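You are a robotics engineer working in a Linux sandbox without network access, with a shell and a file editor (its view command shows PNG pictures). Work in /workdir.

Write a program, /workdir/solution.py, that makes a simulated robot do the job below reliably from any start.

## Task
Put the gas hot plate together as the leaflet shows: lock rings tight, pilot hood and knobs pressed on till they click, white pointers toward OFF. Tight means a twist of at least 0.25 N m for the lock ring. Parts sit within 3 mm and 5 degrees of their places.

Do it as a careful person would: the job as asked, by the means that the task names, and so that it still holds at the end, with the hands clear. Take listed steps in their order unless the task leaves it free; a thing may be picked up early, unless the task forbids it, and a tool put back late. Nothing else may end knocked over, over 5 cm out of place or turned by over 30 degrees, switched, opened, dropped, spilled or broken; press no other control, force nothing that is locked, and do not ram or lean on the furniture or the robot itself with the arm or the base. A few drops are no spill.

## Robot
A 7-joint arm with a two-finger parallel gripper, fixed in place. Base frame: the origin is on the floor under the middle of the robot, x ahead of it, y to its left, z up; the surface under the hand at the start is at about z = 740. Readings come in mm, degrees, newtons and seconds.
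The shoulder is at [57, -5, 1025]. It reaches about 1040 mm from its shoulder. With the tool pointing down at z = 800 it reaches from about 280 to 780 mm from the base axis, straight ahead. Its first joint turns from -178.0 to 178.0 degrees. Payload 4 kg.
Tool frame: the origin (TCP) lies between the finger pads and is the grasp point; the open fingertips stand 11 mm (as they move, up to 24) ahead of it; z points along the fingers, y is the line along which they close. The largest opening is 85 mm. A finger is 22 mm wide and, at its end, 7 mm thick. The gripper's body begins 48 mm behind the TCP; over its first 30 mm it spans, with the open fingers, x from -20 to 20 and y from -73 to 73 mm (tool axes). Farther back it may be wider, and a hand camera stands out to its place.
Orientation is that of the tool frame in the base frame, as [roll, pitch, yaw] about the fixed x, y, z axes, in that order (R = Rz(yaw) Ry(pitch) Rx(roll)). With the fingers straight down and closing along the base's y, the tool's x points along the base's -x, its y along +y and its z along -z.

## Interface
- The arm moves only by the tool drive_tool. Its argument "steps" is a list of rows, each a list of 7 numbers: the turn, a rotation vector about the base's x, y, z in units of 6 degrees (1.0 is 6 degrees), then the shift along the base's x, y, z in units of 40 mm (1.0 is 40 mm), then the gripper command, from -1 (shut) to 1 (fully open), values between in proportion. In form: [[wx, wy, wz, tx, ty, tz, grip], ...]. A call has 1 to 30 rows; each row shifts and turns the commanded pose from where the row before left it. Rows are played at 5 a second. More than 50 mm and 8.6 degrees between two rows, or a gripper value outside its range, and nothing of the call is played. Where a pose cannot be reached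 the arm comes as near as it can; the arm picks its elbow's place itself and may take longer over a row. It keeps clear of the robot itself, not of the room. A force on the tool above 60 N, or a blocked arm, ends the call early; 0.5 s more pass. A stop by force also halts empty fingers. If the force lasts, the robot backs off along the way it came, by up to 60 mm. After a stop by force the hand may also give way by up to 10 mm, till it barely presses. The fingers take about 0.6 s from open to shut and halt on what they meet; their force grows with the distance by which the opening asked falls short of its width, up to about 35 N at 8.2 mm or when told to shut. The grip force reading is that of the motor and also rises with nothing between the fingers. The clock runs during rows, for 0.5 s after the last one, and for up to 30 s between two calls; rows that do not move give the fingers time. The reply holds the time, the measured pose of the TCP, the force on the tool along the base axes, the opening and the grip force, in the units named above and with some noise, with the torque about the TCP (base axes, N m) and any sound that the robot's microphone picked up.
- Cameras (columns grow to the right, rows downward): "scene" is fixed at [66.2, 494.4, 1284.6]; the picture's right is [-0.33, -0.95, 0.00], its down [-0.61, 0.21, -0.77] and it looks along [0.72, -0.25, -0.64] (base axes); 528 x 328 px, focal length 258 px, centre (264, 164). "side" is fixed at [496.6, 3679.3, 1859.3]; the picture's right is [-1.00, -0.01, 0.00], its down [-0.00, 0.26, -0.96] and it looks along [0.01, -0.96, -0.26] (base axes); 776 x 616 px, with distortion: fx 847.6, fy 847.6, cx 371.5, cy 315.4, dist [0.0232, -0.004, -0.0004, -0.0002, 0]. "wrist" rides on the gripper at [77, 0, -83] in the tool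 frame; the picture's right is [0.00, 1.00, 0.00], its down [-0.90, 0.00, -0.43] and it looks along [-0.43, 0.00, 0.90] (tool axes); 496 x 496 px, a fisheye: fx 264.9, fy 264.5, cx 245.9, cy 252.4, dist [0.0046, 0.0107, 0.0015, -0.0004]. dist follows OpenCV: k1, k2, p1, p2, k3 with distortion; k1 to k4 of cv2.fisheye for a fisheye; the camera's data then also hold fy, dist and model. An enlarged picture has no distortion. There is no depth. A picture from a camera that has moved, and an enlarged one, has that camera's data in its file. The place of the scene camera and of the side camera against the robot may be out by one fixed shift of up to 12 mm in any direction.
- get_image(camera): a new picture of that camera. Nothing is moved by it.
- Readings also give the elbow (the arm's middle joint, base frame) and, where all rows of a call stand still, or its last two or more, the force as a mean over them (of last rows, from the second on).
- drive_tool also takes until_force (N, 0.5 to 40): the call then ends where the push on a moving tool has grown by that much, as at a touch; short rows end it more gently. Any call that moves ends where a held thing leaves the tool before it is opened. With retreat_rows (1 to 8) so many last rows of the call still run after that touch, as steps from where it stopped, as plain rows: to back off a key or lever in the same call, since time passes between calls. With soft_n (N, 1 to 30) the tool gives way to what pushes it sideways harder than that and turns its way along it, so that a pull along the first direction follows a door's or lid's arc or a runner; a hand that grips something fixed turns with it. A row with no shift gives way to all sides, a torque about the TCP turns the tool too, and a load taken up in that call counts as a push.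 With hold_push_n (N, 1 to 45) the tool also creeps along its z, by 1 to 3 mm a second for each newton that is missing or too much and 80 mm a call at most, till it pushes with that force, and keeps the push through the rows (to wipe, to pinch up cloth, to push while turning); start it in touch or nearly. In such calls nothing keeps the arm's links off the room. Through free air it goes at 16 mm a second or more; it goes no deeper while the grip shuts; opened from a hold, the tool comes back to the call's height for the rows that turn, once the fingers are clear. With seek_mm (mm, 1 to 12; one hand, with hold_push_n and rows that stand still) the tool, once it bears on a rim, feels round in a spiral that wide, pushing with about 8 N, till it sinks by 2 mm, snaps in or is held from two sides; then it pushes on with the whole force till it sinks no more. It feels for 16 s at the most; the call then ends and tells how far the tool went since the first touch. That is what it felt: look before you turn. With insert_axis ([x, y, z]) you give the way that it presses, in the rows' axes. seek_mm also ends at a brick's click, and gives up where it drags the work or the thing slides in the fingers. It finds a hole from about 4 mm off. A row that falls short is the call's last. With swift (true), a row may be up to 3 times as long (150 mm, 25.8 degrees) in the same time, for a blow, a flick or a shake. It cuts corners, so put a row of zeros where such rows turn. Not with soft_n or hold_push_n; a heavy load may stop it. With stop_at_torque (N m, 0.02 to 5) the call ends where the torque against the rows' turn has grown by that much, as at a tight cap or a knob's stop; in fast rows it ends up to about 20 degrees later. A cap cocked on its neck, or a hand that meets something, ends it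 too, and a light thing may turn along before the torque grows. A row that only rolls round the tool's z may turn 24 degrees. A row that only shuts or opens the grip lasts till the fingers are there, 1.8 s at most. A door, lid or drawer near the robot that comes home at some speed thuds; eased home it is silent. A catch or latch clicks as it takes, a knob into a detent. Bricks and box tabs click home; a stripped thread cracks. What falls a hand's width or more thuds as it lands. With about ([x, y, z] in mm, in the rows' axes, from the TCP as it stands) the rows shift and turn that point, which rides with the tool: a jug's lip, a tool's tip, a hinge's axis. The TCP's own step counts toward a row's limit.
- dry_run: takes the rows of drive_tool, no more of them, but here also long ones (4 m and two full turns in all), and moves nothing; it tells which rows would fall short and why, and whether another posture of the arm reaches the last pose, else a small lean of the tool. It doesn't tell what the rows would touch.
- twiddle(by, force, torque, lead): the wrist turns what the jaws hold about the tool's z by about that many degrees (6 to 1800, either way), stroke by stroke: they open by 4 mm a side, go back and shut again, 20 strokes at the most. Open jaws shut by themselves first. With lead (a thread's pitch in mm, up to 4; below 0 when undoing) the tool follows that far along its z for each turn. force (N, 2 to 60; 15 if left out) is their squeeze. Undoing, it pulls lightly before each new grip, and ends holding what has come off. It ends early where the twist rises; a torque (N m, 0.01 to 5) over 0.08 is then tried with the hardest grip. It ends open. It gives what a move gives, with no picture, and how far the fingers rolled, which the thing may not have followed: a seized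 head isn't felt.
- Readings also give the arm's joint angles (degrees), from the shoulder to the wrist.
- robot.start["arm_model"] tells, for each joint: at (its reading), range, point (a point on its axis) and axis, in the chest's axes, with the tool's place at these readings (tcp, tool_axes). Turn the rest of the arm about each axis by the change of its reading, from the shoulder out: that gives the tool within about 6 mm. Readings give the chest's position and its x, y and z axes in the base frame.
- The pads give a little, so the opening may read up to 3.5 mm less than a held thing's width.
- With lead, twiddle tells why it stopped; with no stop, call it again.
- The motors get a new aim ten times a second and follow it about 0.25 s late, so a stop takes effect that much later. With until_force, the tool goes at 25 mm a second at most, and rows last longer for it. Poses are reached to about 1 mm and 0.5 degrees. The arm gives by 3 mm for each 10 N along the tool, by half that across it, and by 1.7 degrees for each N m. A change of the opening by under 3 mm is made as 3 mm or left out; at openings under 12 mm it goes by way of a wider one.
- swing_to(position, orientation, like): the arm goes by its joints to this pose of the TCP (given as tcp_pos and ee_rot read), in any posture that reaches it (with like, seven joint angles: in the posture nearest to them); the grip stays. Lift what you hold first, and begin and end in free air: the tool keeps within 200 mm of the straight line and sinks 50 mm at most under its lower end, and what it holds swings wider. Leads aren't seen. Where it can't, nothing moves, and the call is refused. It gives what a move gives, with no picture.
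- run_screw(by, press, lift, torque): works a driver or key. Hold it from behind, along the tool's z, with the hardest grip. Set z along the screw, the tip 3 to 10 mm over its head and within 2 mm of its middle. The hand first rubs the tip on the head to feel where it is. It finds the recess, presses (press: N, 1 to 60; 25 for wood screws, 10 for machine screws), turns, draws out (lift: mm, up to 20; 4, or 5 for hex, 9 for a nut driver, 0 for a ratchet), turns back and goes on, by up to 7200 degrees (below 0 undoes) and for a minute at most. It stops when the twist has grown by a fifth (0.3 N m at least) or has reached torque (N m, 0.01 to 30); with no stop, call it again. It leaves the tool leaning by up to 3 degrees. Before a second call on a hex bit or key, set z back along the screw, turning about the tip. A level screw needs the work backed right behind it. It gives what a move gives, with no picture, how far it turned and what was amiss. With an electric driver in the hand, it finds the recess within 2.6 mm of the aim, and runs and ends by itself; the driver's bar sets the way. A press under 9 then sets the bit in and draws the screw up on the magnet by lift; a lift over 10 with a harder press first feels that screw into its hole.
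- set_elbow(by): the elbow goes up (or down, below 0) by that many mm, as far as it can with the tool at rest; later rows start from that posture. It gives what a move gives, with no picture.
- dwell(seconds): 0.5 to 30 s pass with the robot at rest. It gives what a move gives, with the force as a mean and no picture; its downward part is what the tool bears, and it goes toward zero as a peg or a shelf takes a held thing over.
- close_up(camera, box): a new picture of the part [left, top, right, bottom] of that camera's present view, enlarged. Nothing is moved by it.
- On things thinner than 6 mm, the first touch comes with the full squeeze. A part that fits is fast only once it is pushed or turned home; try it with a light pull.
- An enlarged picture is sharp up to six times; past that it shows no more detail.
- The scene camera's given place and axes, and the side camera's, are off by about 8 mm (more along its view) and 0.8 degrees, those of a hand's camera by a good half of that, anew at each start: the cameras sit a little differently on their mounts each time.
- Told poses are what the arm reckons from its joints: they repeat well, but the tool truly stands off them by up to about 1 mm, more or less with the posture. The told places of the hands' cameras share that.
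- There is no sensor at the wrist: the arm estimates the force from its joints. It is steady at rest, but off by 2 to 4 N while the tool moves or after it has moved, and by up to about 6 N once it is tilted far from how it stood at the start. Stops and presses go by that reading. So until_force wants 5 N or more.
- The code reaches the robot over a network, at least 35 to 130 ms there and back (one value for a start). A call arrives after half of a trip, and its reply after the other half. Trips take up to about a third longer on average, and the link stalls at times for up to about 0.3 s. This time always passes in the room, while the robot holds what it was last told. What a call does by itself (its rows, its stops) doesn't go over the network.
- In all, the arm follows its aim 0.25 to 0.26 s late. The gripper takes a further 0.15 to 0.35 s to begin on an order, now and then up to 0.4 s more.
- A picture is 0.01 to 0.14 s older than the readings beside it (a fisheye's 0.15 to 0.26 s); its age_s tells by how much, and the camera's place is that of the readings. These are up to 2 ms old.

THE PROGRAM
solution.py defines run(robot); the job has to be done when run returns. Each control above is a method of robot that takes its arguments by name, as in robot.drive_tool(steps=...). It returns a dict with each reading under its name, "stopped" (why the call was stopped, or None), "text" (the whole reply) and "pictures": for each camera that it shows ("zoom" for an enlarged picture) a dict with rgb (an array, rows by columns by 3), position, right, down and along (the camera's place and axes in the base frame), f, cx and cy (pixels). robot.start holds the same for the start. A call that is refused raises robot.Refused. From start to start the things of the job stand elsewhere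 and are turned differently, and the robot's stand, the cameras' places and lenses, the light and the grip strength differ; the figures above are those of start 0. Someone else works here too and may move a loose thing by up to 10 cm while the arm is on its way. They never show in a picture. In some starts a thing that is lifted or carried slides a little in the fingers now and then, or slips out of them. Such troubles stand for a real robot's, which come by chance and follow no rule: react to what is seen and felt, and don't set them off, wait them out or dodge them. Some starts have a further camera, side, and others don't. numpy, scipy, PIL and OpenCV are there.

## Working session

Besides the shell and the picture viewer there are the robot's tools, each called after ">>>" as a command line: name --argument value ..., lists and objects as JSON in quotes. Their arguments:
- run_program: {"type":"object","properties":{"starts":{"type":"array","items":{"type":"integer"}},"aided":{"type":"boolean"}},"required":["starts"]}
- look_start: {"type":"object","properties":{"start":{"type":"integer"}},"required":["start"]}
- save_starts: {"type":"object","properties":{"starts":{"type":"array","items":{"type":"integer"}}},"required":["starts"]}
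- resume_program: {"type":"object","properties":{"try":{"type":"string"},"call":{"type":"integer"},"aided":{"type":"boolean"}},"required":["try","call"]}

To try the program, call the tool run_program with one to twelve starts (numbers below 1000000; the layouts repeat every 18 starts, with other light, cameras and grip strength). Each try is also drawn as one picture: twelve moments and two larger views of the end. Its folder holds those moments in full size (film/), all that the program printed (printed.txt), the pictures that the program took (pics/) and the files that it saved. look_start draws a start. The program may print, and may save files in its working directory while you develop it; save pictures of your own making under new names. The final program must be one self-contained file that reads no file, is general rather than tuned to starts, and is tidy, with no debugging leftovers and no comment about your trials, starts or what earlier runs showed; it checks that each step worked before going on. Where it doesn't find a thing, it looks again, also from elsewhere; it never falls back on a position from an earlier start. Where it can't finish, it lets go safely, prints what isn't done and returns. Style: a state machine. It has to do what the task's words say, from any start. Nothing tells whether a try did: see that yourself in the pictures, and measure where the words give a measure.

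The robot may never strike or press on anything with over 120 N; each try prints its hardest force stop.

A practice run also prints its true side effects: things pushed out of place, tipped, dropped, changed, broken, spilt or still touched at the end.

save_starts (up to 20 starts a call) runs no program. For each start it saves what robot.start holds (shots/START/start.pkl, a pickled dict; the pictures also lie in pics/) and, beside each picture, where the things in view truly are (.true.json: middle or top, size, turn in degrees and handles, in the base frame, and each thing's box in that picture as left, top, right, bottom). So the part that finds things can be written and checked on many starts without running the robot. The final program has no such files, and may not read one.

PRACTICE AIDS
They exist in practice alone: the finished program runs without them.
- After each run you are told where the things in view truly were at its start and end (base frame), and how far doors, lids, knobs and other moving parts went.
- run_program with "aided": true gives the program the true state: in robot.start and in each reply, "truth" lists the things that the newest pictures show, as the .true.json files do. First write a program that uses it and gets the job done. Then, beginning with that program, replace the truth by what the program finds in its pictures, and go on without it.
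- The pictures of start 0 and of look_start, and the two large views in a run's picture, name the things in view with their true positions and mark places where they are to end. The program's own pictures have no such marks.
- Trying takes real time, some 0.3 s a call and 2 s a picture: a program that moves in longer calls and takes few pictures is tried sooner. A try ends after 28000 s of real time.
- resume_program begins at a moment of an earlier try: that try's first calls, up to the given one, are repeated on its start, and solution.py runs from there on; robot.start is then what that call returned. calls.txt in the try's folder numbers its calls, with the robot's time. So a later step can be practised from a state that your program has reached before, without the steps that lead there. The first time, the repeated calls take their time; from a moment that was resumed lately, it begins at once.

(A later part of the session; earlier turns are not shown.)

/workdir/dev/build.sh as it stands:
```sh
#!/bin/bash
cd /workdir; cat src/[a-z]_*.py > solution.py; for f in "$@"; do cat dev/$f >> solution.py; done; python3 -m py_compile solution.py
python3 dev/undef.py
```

```bash
cd /workdir; dev/build.sh; awk 'length>120' solution.py | wc -l; wc -l solution.py; cat src/g_plan.py
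```

```text
0
2087 solution.py
# ---------------------------------------------------------------- what stands where

FAR = 30.0                    # gaps wider than this are all alike


class Scene:
    """The plate, the parts fitted to it and the loose ones."""

    def __init__(self, plate, palette, robot):
        self.plate, self.palette = plate, palette
        self.table = plate.p[2] - PLATE_HEIGHT
        self.body = Thing(PLATE, plate)
        middle = plate @ Pose([0, -19, -PLATE_HEIGHT], rot_z(0 if plate.local(robot)[1] < 0 else 180))
        self.leaflet = Thing(LEAFLET_ROOM, middle @ Pose([0, 165, 0], rot_x(-22)))
        self.fitted = [Thing(step.socket, plate @ Pose(step.place)) for step in leaflet_steps()
                       if step.kind in (HOOD, BOWL, KNOB)]
        self.loose = []
        self.mistaken = []        # sightings that proved false from close by
        self.spots = []           # places where there is known to be table
        self.views = []

    def gap(self, points):
        """The least distance from the points to the table or a thing."""
        least = min(FAR, points[:, 2].min() - self.table)
        for thing in (self.body, self.leaflet, *self.fitted, *self.loose):
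            near = points[np.linalg.norm(points - thing.middle, axis=1) < thing.kind.extent + FAR]
            if len(near):
                least = min(least, clearance(thing.kind.solids, thing.pose.local(near)).min() - thing.doubt)
        return least

    def of_kind(self, kind):
        return [thing for thing in self.loose if thing.kind is kind]

    def has_fitted(self, thing):
        return any(other.kind is thing.kind and length(other.middle - thing.middle) < 5 for other in self.fitted)

    def plate_distance(self, point):
        """How far the point is from the plate as seen from above; below 0 over it."""
        x, y, _ = self.plate.local(point)
        return max(abs(x) - 180, y - 86, -140 - y)

    def levels(self, thing):
        """The heights of the surfaces on which a thing may have come to rest."""
        distance, reach = self.plate_distance(thing.middle), thing.kind.extent + thing.doubt
        levels = [level for level, near in ((self.table, distance > -reach - 10), (self.plate.p[2], distance < reach))
                  if near]
        for other in self.fitted:
            top = other.skin[:, 2].max()
            if (flat_distance(other.middle, thing.middle) < other.kind.radius + reach
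                    and all(abs(top - level) > 15 for level in levels)):
                levels.append(top)
        return levels

    def suspect(self, view, pixel, kind, score):
        """A part that shows at a pixel; near the plate's edge it is in doubt on which level it lies."""
        places = [view.on_plane(pixel, level + kind.middle[2]) for level in (self.plate.p[2], self.table)]
        distance = self.plate_distance(places[0])
        if abs(distance) < kind.radius / 2 + 5:
            return Thing(kind, Pose(np.mean(places, axis=0) - kind.middle), score, 35)
        return Thing(kind, Pose(places[int(distance > 0)] - kind.middle), score, 12)

    def beneath(self, point, kind):
        """A part that may have fallen straight down from a point."""
        level = self.table if self.plate_distance(point) > 0 else self.plate.p[2]
        return Thing(kind, Pose([*point[:2], level]), 0.1, 20)

    def hazard(self, point):
        """How bad it would be for a part to fall here."""
        outline = np.vstack([self.body.skin[::50], *self.spots])[:, :2].astype(np.float32)
        beyond = -cv2.pointPolygonTest(cv2.convexHull(outline), point[:2].tolist(), True)
        return 8 * ramp(beyond, -10, 30) + sum(thing.kind.top / 20 for thing in self.loose
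                                               if flat_distance(thing.middle, point) < thing.kind.extent + 20)

    def blocker(self, part):
        """The nearest of the loose things that stand close by a part and were not yet made out, or None."""
        def room(thing):
            return flat_distance(thing.middle, part.middle) - thing.kind.radius - part.kind.radius

        return min((thing for thing in self.loose if thing.doubt and room(thing) < 45), key=room, default=None)

    def plausible(self, thing):
        x, y, _ = self.leaflet.pose.local(thing.middle)
        return (self.plate_distance(thing.middle) > 5 and (abs(x) > 240 or y < -10)
                and not any(other.kind is thing.kind and overlap(thing, other) for other in self.mistaken))

    def gone(self, view, thing):
        """Whether the view shows bare table where the thing was."""
        points = thing.middle + disc(thing.kind.radius)
        return (view.sees(points).all() and view.pixel_size(thing.middle) < 2
                and self.palette.share("table", view.colours(points)).mean() > 0.92)

    def bare(self, points):
        """For each of the points, how surely some picture has shown bare table there."""
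        return np.max([view.sees(points) * self.palette.share("table", view.colours(points))
                       for view in self.views], axis=0)

    def update(self, view, kinds):
        """Takes in what a picture shows of the loose parts of these kinds."""
        view = view.behind([self.body, *self.fitted])
        self.views.append(view.behind([self.body]))
        seen = [thing for thing in find_parts(view, kinds, self.palette, self.table) if self.plausible(thing)]
        known = [thing for thing in self.loose if thing.kind in kinds and not self.gone(view, thing)]
        self.loose = distinct(seen + known, lambda thing: thing.score + 0.15 * (thing in seen))
        self.spots += [thing.middle for thing in self.loose if thing in seen and thing.score > 0.8
                       and all(flat_distance(thing.middle, spot) > 40 for spot in self.spots)]

    def enter(self, part):
        """Takes in a part that was made out from close by, in place of the sightings that it gave rise to."""
        may_cover = part.kind.large or part.skin[:, 2].min() > self.table + 4
        self.loose = [thing for thing in self.loose if (may_cover and thing.kind.colour != part.kind.colour)
                      or thing.kind.radius > 1.5 * part.kind.radius
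                      or flat_distance(thing.middle, part.middle) > part.kind.radius] + [part]


# ---------------------------------------------------------------- planning grasps and ways

SPARE = 16.0                  # by how much the jaws open wider than a part
FLOOR = 40.0                  # ways stay this high over the table, above any small part that was moved
PITCHES = sorted(range(-180, 180, 5), key=abs)
PAD_SPOTS = np.array([[x, 0, z] for x in range(-10, 11) for z in np.arange(-22, 4, 0.5)])


def grasp(thing, grip, turn, pitch):
    """The tool pose whose pads cover most of a grip's patch, and the share that they cover."""
    frame, axes = thing.pose @ grip.frame @ Pose(R=rot_z(turn)), tool_axes(0, pitch)
    centre = np.array([np.mean(grip.xs), grip.y, np.mean(grip.zs)])
    patch = (grid(np.unique(np.linspace(*grip.xs, 5)), [grip.y], 0)[:, None]
             + np.outer(np.linspace(*grip.zs, 8), UP)).reshape(-1, 3)
    on_pad = PAD_SPOTS[:, None] + (patch - centre) @ axes
    cover = ramp(np.minimum(11 - np.abs(on_pad[..., 0]), -on_pad[..., 2]), -1, 2).mean(1)
    corners = centre + (np.array([[-11, 0, 0], [11, 0, 0]]) - PAD_SPOTS[:, None]) @ axes.T
    cover *= np.all(((corners[..., 2] > grip.zs[0] - 0.3) | (abs(pitch) > 90))
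                    & ((frame @ corners)[..., 2] > thing.skin[:, 2].min() + 1.5), axis=1)
    best = np.argmax(cover - 0.003 * np.abs(PAD_SPOTS[:, 0]))
    return frame @ Pose(centre - axes @ (PAD_SPOTS[best] + tip_reach(grip.width) * UP), axes), cover[best]


def pinches(thing, along):
    """Grips across the whole of a thing as it lies, in level directions from `along` on; it may turn in them."""
    grips = []
    for yaw, aside in product(along + np.arange(0, 180, 15), (0, -6, 6)):
        frame = Pose(thing.middle, rot_z(yaw))
        points = frame.local(thing.skin)
        low, high = points.min(0), points.max(0)
        (x, y, z), width = (low + high) / 2, high[1] - low[1]
        if width < OPEN - SPARE:
            grips.append(Grip(width, (low[2] + 1.5, z + 5), (x + aside, x + aside), y, (0, 180), False,
                              thing.pose.inverse() @ frame, width))
    return grips


class Purpose(Enum):
    FIT = auto()
    SET_ASIDE = auto()
    TOW = auto()
    GIVE_BACK = auto()


@dataclass
class Plan:
    """How to hold a part (`hold` is its pose in the tool frame), whence to come at it and where to put it."""
    cost: float
    grip: Grip
    hold: Pose
    approach: np.ndarray
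    targets: list
    target: Pose              # the easiest of the targets
    purpose: Purpose = Purpose.FIT


class Planner:
    """Chooses tool poses that the arm reaches with ease and that keep the hand clear."""

    def __init__(self, scene, reach):
        self.scene, self.reach = scene, reach
        self.failed = []

    def strain(self, tool):
        lean = angle_between(-UP, tool.R[:, 2])
        if lean > 66 or not (self.reach.allows(tool, 3) and self.reach.allows(tool.shifted(22 * UP))):
            return np.inf
        *_, sideways, _, roll = self.reach.polar(tool)
        span = length(self.reach.wrist(tool))
        stretch = ramp(self.reach.longest - span, 36, 3) + ramp(span, 310, 250)
        repeats = sum(length(tool.p - pose.p) < 25 and length(tool.turn_to(pose)) < 18 for pose in self.failed)
        return (lean / 20) ** 2 + (sideways / 30) ** 2 + (roll / 110) ** 4 + 8 * stretch ** 2 + 3 * repeats

    def crowding(self, tool, opening):
        fingers, body = (tool @ points for points in hand_points(round(opening)))
        body_gap = self.scene.gap(body)
        finger_gap = self.scene.gap(fingers + UP) if body_gap > 2 else 0
        if finger_gap < 1.1:
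            return np.inf
        return 4 * ramp(body_gap, 18, 5) ** 2 + 12 * ramp(body_gap, 5, 2) + 4 * ramp(finger_gap, 2.5, 1.1)

    def easiest(self, tools, opening, bound=np.inf):
        """The cost and the index of the best of the poses; the index is None if none is below the bound."""
        strains, best = [self.strain(tool) for tool in tools], None
        for index in np.argsort(strains):
            if strains[index] >= bound:
                break
            cost = strains[index] + self.crowding(tools[index], opening)
            if cost < bound:
                bound, best = cost, index
        return bound, best

    def approach(self, part, tool, opening):
        """A direction from which the open hand gets to a grasp without meeting anything, or None."""
        fingers, body = hand_points(round(opening))
        for way in UP, -tool.R[:, 2]:
            points = np.vstack([tool.shifted(back * way) @ np.vstack([fingers, body]) for back in (0, 12, 26, 45)])
            if clearance(part.kind.solids, part.pose.local(points)).min() > 0 and self.scene.gap(points + UP) > 1:
                return way
        return None

    def putting(self, hold, opening, targets, bound=np.inf):
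        """The cost of the easiest of the targets for a part that is held so, and that target or None."""
        targets = [target for target in targets if abs(target.R[2] @ hold.R[1]) < 0.3]
        cost, best = self.easiest([target @ hold.inverse() for target in targets], opening, bound)
        return cost, None if best is None else targets[best]

    def carry(self, part, grips, targets):
        """The best way to take a part and to put it at one of the targets, or None."""
        best, bound = None, np.inf
        for pitch, grip in product(PITCHES, grips):
            opening = grip.width + SPARE
            turns = [turn for turn in grip.turns
                     if (axes := part.pose.R @ grip.frame.R @ tool_axes(turn, pitch))[2, 2] < -0.4
                     and abs(axes[2, 1]) < 0.25 and (angle_between(-UP, axes[:, 2]) / 20) ** 2 < bound]
            tools, covers = zip(*(grasp(part, grip, turn, pitch) for turn in turns)) if turns else ((), [0])
            if min(covers) < 0.3:
                continue
            cost = 4 * (1 - min(covers)) + 2 * (not grip.steady)
            taking, pick = self.easiest(tools, opening, bound - cost)
            if pick is None:
                continue
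            hold = tools[pick].inverse() @ part.pose
            putting, target = self.putting(hold, opening, targets, bound - cost - taking)
            if target and (approach := self.approach(part, tools[pick], opening)) is not None:
                bound = cost + taking + putting
                best = Plan(bound, grip, hold, approach, targets, target)
        return best

    def fitting(self, part, step):
        seats = [self.scene.plate @ Pose(step.place + step.seat * UP, rot_z(turn)) for turn in step.turns]
        return self.carry(part, [grip for grip in part.kind.grips if grip.steady], seats)

    def free_spots(self, part):
        """Places on the table that are roomy, handy, not far from the part, and were seen to be bare."""
        kind, scene = part.kind, self.scene

        def effort(spot):
            return (abs(flat_distance(spot, self.reach.shoulder) - 540) / 50 + flat_distance(spot, part.middle) / 100
                    - min(12, scene.gap(disc(kind.extent + 35) + spot + 12 * UP)))

        def clutter(spot):
            points = disc(kind.extent + 25) + spot
            own = np.linalg.norm((points - part.middle)[:, :2], axis=1) < kind.extent + 5
            return ramp(np.maximum(scene.bare(points), own).mean(), 0.98, 0.88)

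        spots = [(a + b) / 2 * [1, 1, 0] + scene.table * UP for a, b in combinations_with_replacement(scene.spots, 2)]
        spots = sorted((spot for spot in spots if scene.gap(disc(1.2 * kind.radius) + spot + 12 * UP) > 8), key=effort)
        return sorted(spots[:20], key=lambda spot: effort(spot) + 20 * clutter(spot))[:8]

    def detour(self, part, step):
        """A way to put the part down where it can be fitted from, or else more upright, or else with more room."""
        kind = part.kind
        tilts = [kind.tilts[0], *(tilt for tilt in (45, 65, 75, 90) if tilt < part.pose.tilt - 15), part.pose.tilt]
        for tilt, spot in product(tilts, self.free_spots(part)):
            middle = spot - UP * ((kind.skin - kind.middle) @ rot_y(tilt)[2]).min()
            poses = [Pose(middle, rot_z(yaw) @ rot_y(tilt)) @ Pose(-kind.middle) for yaw in range(0, 360, 30)]
            if tilt == kind.tilts[0] and kind.symmetry:
                plans = [self.fitting(Thing(kind, pose), step) for pose in poses]
                least = min((plan.cost for plan in plans if plan), default=0)
                poses = [pose for pose, plan in zip(poses, plans) if plan and plan.cost < least + 3]
            targets = [pose @ Pose(R=rot_z(roll)) for pose in poses for roll in (ALL_ROUND if tilt else [0])]
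            plan = self.carry(part, kind.grips, targets)
            if plan:
                return replace(plan, purpose=Purpose.SET_ASIDE)
        return None

    def free_places(self, part):
        """For each free spot, the poses in which the part rests there with the tilt that it has."""
        height = part.middle[2] - part.skin[:, 2].min()
        return [[Pose(spot + height * UP, rot_z(yaw) @ part.pose.R) @ Pose(-part.kind.middle) for yaw in ALL_ROUND]
                for spot in self.free_spots(part)]

    def free_place(self, part, hold, opening):
        """Where a held part can be put down as it hangs, or None."""
        targets = (self.putting(hold, opening, poses)[1] for poses in self.free_places(part))
        return next(filter(None, targets), None)

    def rescue(self, part):
        """A way to take a part anyhow out of a place in which its own grips have no room, or None."""
        grips = pinches(part, self.scene.plate.yaw)
        plans = (self.carry(part, grips, poses) for poses in self.free_places(part)[:2])
        return next((replace(plan, purpose=Purpose.SET_ASIDE) for plan in plans if plan), None)

    def towing(self, part):
        """A way to draw a grate that stands far out nearer by one of its legs, or None."""
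        if part.kind is not GRATE or part.pose.tilt > 3 or flat_distance(part.middle, self.reach.shoulder) < 830:
            return None
        for far, turn in product((140, 100, 60), (0, -20, 20, -40, 40)):
            target = part.pose.shifted(-far * rot_z(self.reach.azimuth(part.middle) + turn)[:, 0])
            way = [part.pose.toward(target, share) for share in np.linspace(0.2, 1, 9)]
            if all(self.scene.gap(pose @ part.kind.skin + 9 * UP) > 7 for pose in way):
                plan = self.carry(part, LEG_GRIPS, [target])
                if plan and all(self.crowding(pose @ plan.hold.inverse(), plan.grip.width) < np.inf for pose in way):
                    return replace(plan, purpose=Purpose.TOW)
        return None

    def plan(self, part, step, due):
        """How to fit the part if it is due, or else how to move it; None if it cannot be taken."""
        self.scene.loose.remove(part)
        plan = self.fitting(part, step) if due else None
        if plan is None or plan.cost > 12:
            plan = self.towing(part) or plan or self.detour(part, step) or self.rescue(part)
        self.scene.loose.append(part)
        return plan

    def lifted(self, stations, points, margin):
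        """Poses at the stations, raised as far as it takes to keep the points clear; None if that cannot be."""
        def pose(station, height):
            return self.reach.drawn_in(self.reach.from_polar([*station[:2], height, *station[3:]]), margin)

        def clear(station, height):
            placed = pose(station, height) @ points
            return placed[:, 2].min() > self.scene.table + FLOOR and self.scene.gap(placed) > 16

        heights = np.arange(min(stations[0, 2], stations[-1, 2]), self.scene.table + 450, 10)
        least = np.array([next((height for height in heights if clear(station, height)), np.inf)
                          for station in stations])
        if np.isinf(least).any():
            return None
        least[[0, -1]] = np.maximum(least[[0, -1]], stations[[0, -1], 2])
        places = np.array([pose(station, station[2]).p[:2] for station in stations])
        along = np.cumsum([0, *np.linalg.norm(np.diff(places, axis=0), axis=1)])
        heights = (least - np.maximum(np.abs(along - along[:, None]) - 20, 0)).max(1)
        if all(map(clear, stations, heights)):
            return list(map(pose, stations, heights))
        return None

    def crossing(self, start, goal, opening, load):
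        """Poses from above the start to above the goal; a load goes low and, if it can, over bare table."""
        points = np.vstack([*hand_points(round(opening)), load])
        line, ways = np.linspace(start, self.reach.polar(goal), 21), []
        for inward in (0, 60, 130):
            stations = line - np.outer(np.sin(np.linspace(0, np.pi, len(line))), [0, inward, 0, 0, 0, 0])
            way = self.lifted(stations, points, 22 if len(load) else 12)
            if way and not len(load):
                return way
            if way and all(map(self.reach.allows, way)):
                ways.append(way)
        if not ways:
            raise Trouble("no clear way was found")
        return min(ways, key=lambda way: sum(length(b.p - a.p) * (1 + self.scene.hazard(a @ load.mean(0)))
                                             for a, b in zip(way, way[1:])))
```

>>> run_program --starts '[118,119,120,121,122,123]'

```text
start 118: the program ran to its end; ended at 933 s after 465 calls; force stops 0; side effects: none; picture: runs/034_start118/film.png
truly, at the start (base frame, mm): gas hot plate middle [488.0, -438.0, 786.0], turned -140.0 degrees; drip bowl middle [607.0, -80.0, 748.0], turned -139.0 degrees; large burner head middle [235.0, -411.0, 752.0], turned -135.0 degrees; large burner cap middle [407.0, -238.0, 747.0], turned -145.0 degrees; pan grate middle [730.0, -240.0, 771.0], turned 20.0 degrees; drip bowl middle [201.0, -556.0, 748.0], turned -112.0 degrees; small burner head middle [502.0, -168.0, 752.0], turned -119.0 degrees; small burner cap middle [288.0, -357.0, 747.0], turned 15.0 degrees; pan grate middle [295.0, -716.0, 771.0], turned -40.0 degrees; lock ring middle [915.0, -176.0, 746.0], turned 58.0 degrees; gas knob middle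 [731.0, -8.0, 753.0], turned -150.0 degrees; lock ring middle [17.0, -690.0, 746.0], turned -94.0 degrees; gas knob middle [117.0, -720.0, 753.0], turned -61.0 degrees; pilot hood middle [332.0, -291.0, 749.0], turned -13.0 degrees
truly, at the end (base frame, mm): gas hot plate middle [488.0, -438.0, 786.0], turned -140.0 degrees; drip bowl middle [571.0, -392.0, 818.0], turned -174.0 degrees; large burner head middle [570.0, -392.0, 832.0], turned -110.0 degrees; large burner cap middle [570.0, -392.0, 844.0], turned -150.0 degrees; pan grate middle [569.0, -392.0, 833.0], turned -50.0 degrees; drip bowl middle [429.0, -510.0, 818.0], turned -100.0 degrees; small burner head middle [429.0, -510.0, 832.0], turned -153.0 degrees; small burner cap middle [429.0, -511.0, 844.0], turned 28.0 degrees; pan grate middle [429.0, -511.0, 833.0], turned -50.0 degrees; lock ring middle [570.0, -392.0, 819.0], turned 19.0 degrees; gas knob middle [498.0, -306.0, 827.0], turned -140.0 degrees; lock ring middle [429.0, -511.0, 819.0], turned -65.0 degrees; gas knob middle [357.0, -425.0, 827.0], turned -140.0 degrees; pilot hood middle [499.0, -451.0, 825.0], turned 129.0 degrees
SEAT: the part has slipped from the fingers
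The hot plate is put together.

start 119: the program ran to its end; ended at 966 s after 520 calls; force stops 0; side effects: none; picture: runs/034_start119/film.png
truly, at the start (base frame, mm): gas hot plate middle [660.0, 40.0, 786.0], turned -90.0 degrees; drip bowl middle [524.0, 367.0, 748.0], turned 28.0 degrees; large burner head middle [443.0, -380.0, 752.0], turned 32.0 degrees; large burner cap middle [474.0, 128.0, 747.0], turned 4.0 degrees; pan grate middle [754.0, 337.0, 771.0], turned 6.0 degrees; drip bowl middle [608.0, -451.0, 748.0], turned -129.0 degrees; small burner head middle [452.0, 227.0, 752.0], turned -99.0 degrees; small burner cap middle [480.0, 15.0, 747.0], turned -3.0 degrees; pan grate middle [670.0, -247.0, 771.0], turned -87.0 degrees; lock ring middle [482.0, 533.0, 746.0], turned -83.0 degrees; gas knob middle [690.0, 549.0, 753.0], turned -139.0 degrees; lock ring middle [503.0, -272.0, 746.0], turned -106.0 degrees; gas knob middle [457.0, -113.0, 753.0], turned -63.0 degrees; pilot hood middle [537.0, -172.0, 749.0], turned -50.0 degrees
truly, at the end (base frame, mm): gas hot plate middle [660.0, 40.0, 786.0], turned -90.0 degrees; drip bowl middle [679.0, 133.0, 818.0], turned -1.0 degrees; large burner head middle [679.0, 133.0, 832.0], turned 92.0 degrees; large burner cap middle [679.0, 133.0, 844.0], turned 4.0 degrees; pan grate middle [678.0, 132.0, 833.0], turned 0.0 degrees; drip bowl middle [679.0, -52.0, 818.0], turned -84.0 degrees; small burner head middle [678.0, -52.0, 832.0], turned -129.0 degrees; small burner cap middle [678.0, -52.0, 844.0], turned -3.0 degrees; pan grate middle [677.0, -52.0, 833.0], turned -90.0 degrees; lock ring middle [678.0, -52.0, 819.0], turned -144.0 degrees; gas knob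 middle [566.0, -51.0, 827.0], turned -90.0 degrees; lock ring middle [679.0, 132.0, 819.0], turned -79.0 degrees; gas knob middle [567.0, 133.0, 827.0], turned -90.0 degrees; pilot hood middle [678.0, 40.0, 825.0], turned -164.0 degrees
The hot plate is put together.

start 120: the program ran to its end; ended at 863 s after 460 calls; force stops 0; side effects: none; picture: runs/034_start120/film.png
truly, at the start (base frame, mm): gas hot plate middle [608.0, -65.0, 786.0], turned -97.0 degrees; drip bowl middle [449.0, 238.0, 748.0], turned -90.0 degrees; large burner head middle [392.0, -181.0, 752.0], turned -107.0 degrees; large burner cap middle [392.0, 11.0, 747.0], turned -176.0 degrees; pan grate middle [682.0, 260.0, 771.0], turned 146.0 degrees; drip bowl middle [471.0, -345.0, 748.0], turned -95.0 degrees; small burner head middle [367.0, 112.0, 752.0], turned 7.0 degrees; small burner cap middle [407.0, -95.0, 747.0], turned 118.0 degrees; pan grate middle [740.0, -380.0, 771.0], turned -118.0 degrees; lock ring middle [649.0, 483.0, 746.0], turned 38.0 degrees; gas knob middle [417.0, 365.0, 753.0], turned 20.0 degrees; lock ring middle [412.0, -539.0, 746.0], turned -110.0 degrees; gas knob middle [575.0, -490.0, 753.0], turned 155.0 degrees; pilot hood middle [426.0, 137.0, 749.0], turned -104.0 degrees
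truly, at the end (base frame, mm): gas hot plate middle [608.0, -65.0, 786.0], turned -97.0 degrees; drip bowl middle [637.0, 25.0, 818.0], turned -127.0 degrees; large burner head middle [637.0, 24.0, 832.0], turned -69.0 degrees; large burner cap middle [637.0, 24.0, 844.0], turned -169.0 degrees; pan grate middle [637.0, 23.0, 833.0], turned 83.0 degrees; drip bowl middle [615.0, -159.0, 818.0], turned -73.0 degrees; small burner head middle [615.0, -159.0, 832.0], turned -30.0 degrees; small burner cap middle [615.0, -160.0, 844.0], turned 111.0 degrees; pan grate middle [614.0, -159.0, 833.0], turned -97.0 degrees; lock ring middle [637.0, 24.0, 819.0], turned -17.0 degrees; gas knob middle [503.0, -145.0, 827.0], turned -97.0 degrees; lock ring middle [614.0, -159.0, 819.0], turned -87.0 degrees; gas knob middle [525.0, 37.0, 827.0], turned -97.0 degrees; pilot hood middle [625.0, -68.0, 825.0], turned 174.0 degrees
The hot plate is put together.

start 121: the program ran to its end; ended at 887 s after 478 calls; force stops 0; side effects: none; picture: runs/034_start121/film.png
truly, at the start (base frame, mm): gas hot plate middle [614.0, 312.0, 786.0], turned -51.0 degrees; drip bowl middle [295.0, 411.0, 748.0], turned -52.0 degrees; large burner head middle [541.0, 60.0, 752.0], turned -21.0 degrees; large burner cap middle [423.0, 197.0, 747.0], turned 103.0 degrees; pan grate middle [422.0, 607.0, 771.0], turned 124.0 degrees; drip bowl middle [746.0, 55.0, 748.0], turned -41.0 degrees; small burner head middle [361.0, 289.0, 752.0], turned -93.0 degrees; small burner cap middle [500.0, 141.0, 747.0], turned -16.0 degrees; pan grate middle [901.0, 173.0, 771.0], turned 122.0 degrees; lock ring middle [271.0, 644.0, 746.0], turned 132.0 degrees;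 gas knob middle [236.0, 523.0, 753.0], turned -167.0 degrees; lock ring middle [991.0, -39.0, 746.0], turned 83.0 degrees; gas knob middle [654.0, -41.0, 753.0], turned -106.0 degrees; pilot hood middle [277.0, 287.0, 749.0], turned -115.0 degrees
truly, at the end (base frame, mm): gas hot plate middle [614.0, 312.0, 786.0], turned -51.0 degrees; drip bowl middle [570.0, 395.0, 818.0], turned -73.0 degrees; large burner head middle [570.0, 395.0, 832.0], turned 18.0 degrees; large burner cap middle [570.0, 396.0, 844.0], turned 112.0 degrees; pan grate middle [569.0, 395.0, 833.0], turned 129.0 degrees; drip bowl middle [687.0, 252.0, 818.0], turned -17.0 degrees; small burner head middle [686.0, 252.0, 832.0], turned -113.0 degrees; small burner cap middle [686.0, 252.0, 844.0], turned -7.0 degrees; pan grate middle [687.0, 252.0, 833.0], turned 129.0 degrees; lock ring middle [570.0, 394.0, 819.0], turned -141.0 degrees; gas knob middle [483.0, 323.0, 827.0], turned -51.0 degrees; lock ring middle [686.0, 252.0, 819.0], turned 87.0 degrees; gas knob middle [600.0, 181.0, 827.0], turned -51.0 degrees; pilot hood middle [628.0, 323.0, 825.0], turned -156.0 degrees
PICK: the drip bowl is not where it was
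The hot plate is put together.

start 122: the program ran to its end; ended at 926 s after 505 calls; force stops 0; side effects: none; picture: runs/034_start122/film.png
truly, at the start (base frame, mm): gas hot plate middle [611.0, -52.0, 786.0], turned -89.0 degrees; drip bowl middle [418.0, 257.0, 748.0], turned -88.0 degrees; large burner head middle [401.0, -181.0, 752.0], turned -81.0 degrees; large burner cap middle [402.0, 64.0, 747.0], turned -41.0 degrees; pan grate middle [666.0, 234.0, 771.0], turned 167.0 degrees; drip bowl middle [443.0, -339.0, 748.0], turned -95.0 degrees; small burner head middle [529.0, 250.0, 752.0], turned -140.0 degrees; small burner cap middle [439.0, -52.0, 747.0], turned -31.0 degrees; pan grate middle [670.0, -351.0, 771.0], turned 154.0 degrees; lock ring middle [508.0, 383.0, 746.0], turned -65.0 degrees; gas knob middle [428.0, 421.0, 753.0], turned 68.0 degrees; lock ring middle [484.0, -457.0, 746.0], turned -110.0 degrees; gas knob middle [401.0, -468.0, 753.0], turned 154.0 degrees; pilot hood middle [522.0, 168.0, 749.0], turned 136.0 degrees
truly, at the end (base frame, mm): gas hot plate middle [611.0, -52.0, 786.0], turned -89.0 degrees; drip bowl middle [628.0, 40.0, 818.0], turned -117.0 degrees; large burner head middle [629.0, 40.0, 832.0], turned -51.0 degrees; large burner cap middle [629.0, 41.0, 844.0], turned -56.0 degrees; pan grate middle [628.0, 40.0, 833.0], turned -179.0 degrees; drip bowl middle [630.0, -145.0, 818.0], turned -70.0 degrees; small burner head middle [630.0, -144.0, 832.0], turned -155.0 degrees; small burner cap middle [631.0, -143.0, 844.0], turned -46.0 degrees; pan grate middle [630.0, -144.0, 833.0], turned -179.0 degrees; lock ring middle [628.0, 40.0, 819.0], turned -123.0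 degrees; gas knob middle [516.0, 39.0, 827.0], turned -90.0 degrees; lock ring middle [630.0, -144.0, 819.0], turned -97.0 degrees; gas knob middle [518.0, -145.0, 827.0], turned -89.0 degrees; pilot hood middle [629.0, -52.0, 825.0], turned 164.0 degrees
PICK: stopped in row 6: the held thing left the tool; the commanded pose is now the measured one
The hot plate is put together.

start 123: the program ran to its end; ended at 909 s after 516 calls; force stops 0; side effects: none; picture: runs/034_start123/film.png
truly, at the start (base frame, mm): gas hot plate middle [595.0, 26.0, 786.0], turned 91.0 degrees; drip bowl middle [432.0, 316.0, 748.0], turned -93.0 degrees; large burner head middle [393.0, -165.0, 752.0], turned -176.0 degrees; large burner cap middle [416.0, -3.0, 747.0], turned -90.0 degrees; pan grate middle [750.0, 360.0, 771.0], turned 161.0 degrees; drip bowl middle [450.0, -307.0, 748.0], turned -11.0 degrees; small burner head middle [422.0, 142.0, 752.0], turned 33.0 degrees; small burner cap middle [402.0, -84.0, 747.0], turned 94.0 degrees; pan grate middle [685.0, -285.0, 771.0], turned 96.0 degrees; lock ring middle [564.0, 333.0, 746.0], turned 11.0 degrees; gas knob middle [572.0, 471.0, 753.0], turned -64.0 degrees; lock ring middle [440.0, -430.0, 746.0], turned 33.0 degrees; gas knob middle [526.0, -480.0, 753.0], turned 9.0 degrees; pilot hood middle [363.0, -8.0, 749.0], turned 6.0 degrees
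truly, at the end (base frame, mm): gas hot plate middle [595.0, 26.0, 786.0], turned 91.0 degrees; drip bowl middle [576.0, 118.0, 818.0], turned -122.0 degrees; large burner head middle [579.0, -66.0, 832.0], turned -160.0 degrees; large burner cap middle [580.0, -66.0, 844.0], turned -104.0 degrees; pan grate middle [575.0, 118.0, 833.0], turned 91.0 degrees; drip bowl middle [579.0, -67.0, 818.0], turned 20.0 degrees; small burner head middle [576.0, 118.0, 832.0], turned 34.0 degrees; small burner cap middle [577.0, 119.0, 844.0], turned 125.0 degrees; pan grate middle [579.0, -66.0, 833.0], turned 91.0 degrees; lock ring middle [576.0, 118.0, 819.0], turned -20.0 degrees; gas knob middle [688.0, 120.0, 827.0], turned 91.0 degrees; lock ring middle [579.0, -66.0, 819.0], turned 48.0 degrees; gas knob middle [691.0, -64.0, 827.0], turned 91.0 degrees; pilot hood middle [577.0, 26.0, 825.0], turned 45.0 degrees
The hot plate is put together.
```

View /workdir/runs/034_start123/film.png

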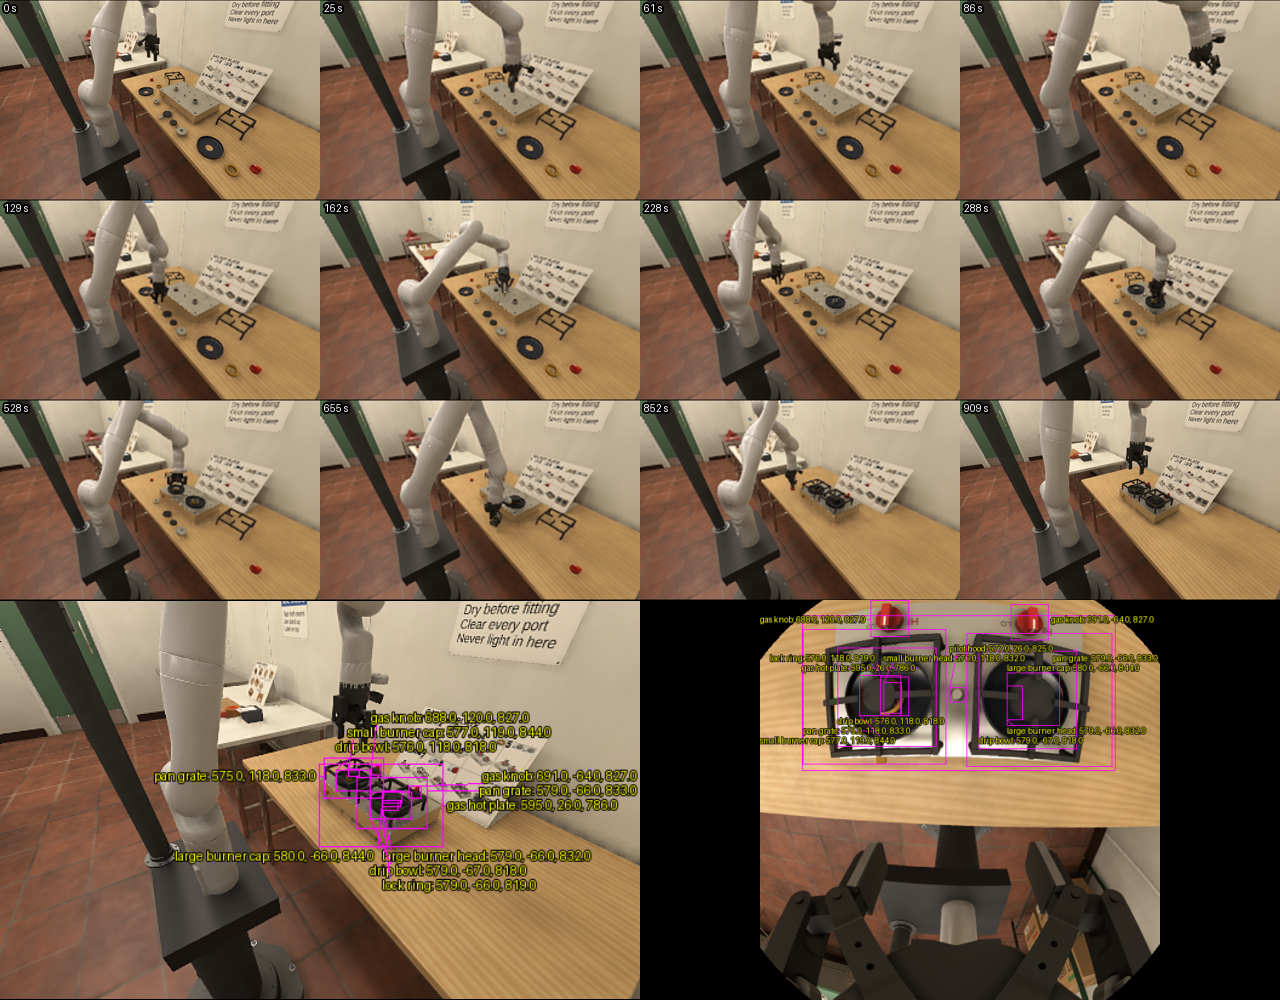

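```bash
cd /workdir; cat dev/final_check.py; ls runs/034_start123
```

```text
import numpy as np
# plate x y yaw | bowl, Lhead, Lcap, grate(+yaw), bowl, Shead, Scap, grate(+yaw), ring, knob(+yaw), ring, knob(+yaw), hood
D={
100:"488 -438 -140|429 -511,570 -392,570 -393,569 -392 -50,570 -392,429 -511,429 -512,428 -511 -50,570 -392,498 -307 -140,429 -511,357 -425 -140,499 -452",
101:"660 40 -90|679 133,678 133,679 133,679 133 0,679 -52,679 -51,679 -51,678 -51 -90,678 -52,566 -51 -90,678 132,566 133 -90,678 40",
102:"608 -65 -97|637 24,637 24,637 24,636 23 83,614 -159,615 -159,615 -159,614 -159 -97,637 24,525 37 -97,614 -159,503 -145 -97,625 -68",
103:"614 311 -51|570 395,570 395,571 395,570 395 129,687 251,687 252,688 252,687 252 129,570 394,483 323 -51,687 252,600 181 -51,628 323",
104:"611 -52 -89|629 41,629 40,629 41,629 41 -179,630 -144,631 -144,631 -144,630 -143 -179,628 40,516 39 -89,630 -144,518 -145 -89,629 -52",
105:"595 26 91|576 118,579 -66,579 -67,575 117 -179,579 -67,575 118,576 118,579 -67 91,576 118,688 120 91,579 -66,691 -64 90,577 26",
106:"732 111 -86|742 204,744 204,744 203,744 205 -86,756 20,756 20,757 19,755 21 -176,743 204,644 13 -86,756 20,632 196 -86,749 112",
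107:"706 105 -92|726 198,727 197,727 197,721 13 -92,721 14,721 13,722 13,727 197 -92,726 197,614 200 -91,721 13,609 16 -92,724 105",
108:"692 48 -86|702 141,703 141,704 141,704 141 -86,716 -42,717 -43,717 -43,716 -44 -86,703 141,591 133 -86,716 -43,604 -51 -86,709 49",
109:"602 -4 -90|622 89,621 88,621 89,620 88 0,621 -96,621 -96,621 -96,619 -95 180,621 88,509 89 -90,620 -96,508 -95 -90,620 -4",
110:"720 -11 -93|744 80,743 79,744 79,732 -104 -3,733 -104,732 -104,733 -104,743 80 -3,743 80,621 -98 -93,733 -104,631 86 -93,738 -12",
111:"688 56 -84|696 150,697 150,697 150,697 150 -174,716 -33,717 -34,717 -34,717 -34 -174,696 150,585 137 -83,716 -33,605 -45 -83,706 58"}
L,S=[(-92,0)],[(92,0)]; K=[(-92,-112),(92,-112)]
P=[L+S,L,L,L+S,L+S,S,S,L+S,L+S,K,L+S,K,[(0,0)]]
for s,t in D.items():
    a,b=t.split('|'); x,y,w=map(float,a.split()); c,n=np.cos(np.radians(w)),np.sin(np.radians(w)); R=np.array([[c,-n],[n,c]]); d=[];t_=[]
    for places,r in zip(P,b.split(',')):
        v=list(map(float,r.split())); q=(np.array(v[:2])-[x,y])@R-[0,18.3]; d.append(min(np.hypot(*(q-p)) for p in places))
        if len(v)>2: per=360 if places is K else 90; t_.append(abs((v[2]-w+per/2)%per-per/2))
    print(s,f'worst {max(d):.1f} mm {max(t_):.0f} deg',end=' | ')
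calls.txt
film
film.png
pics
printed.txt
solution.py
```

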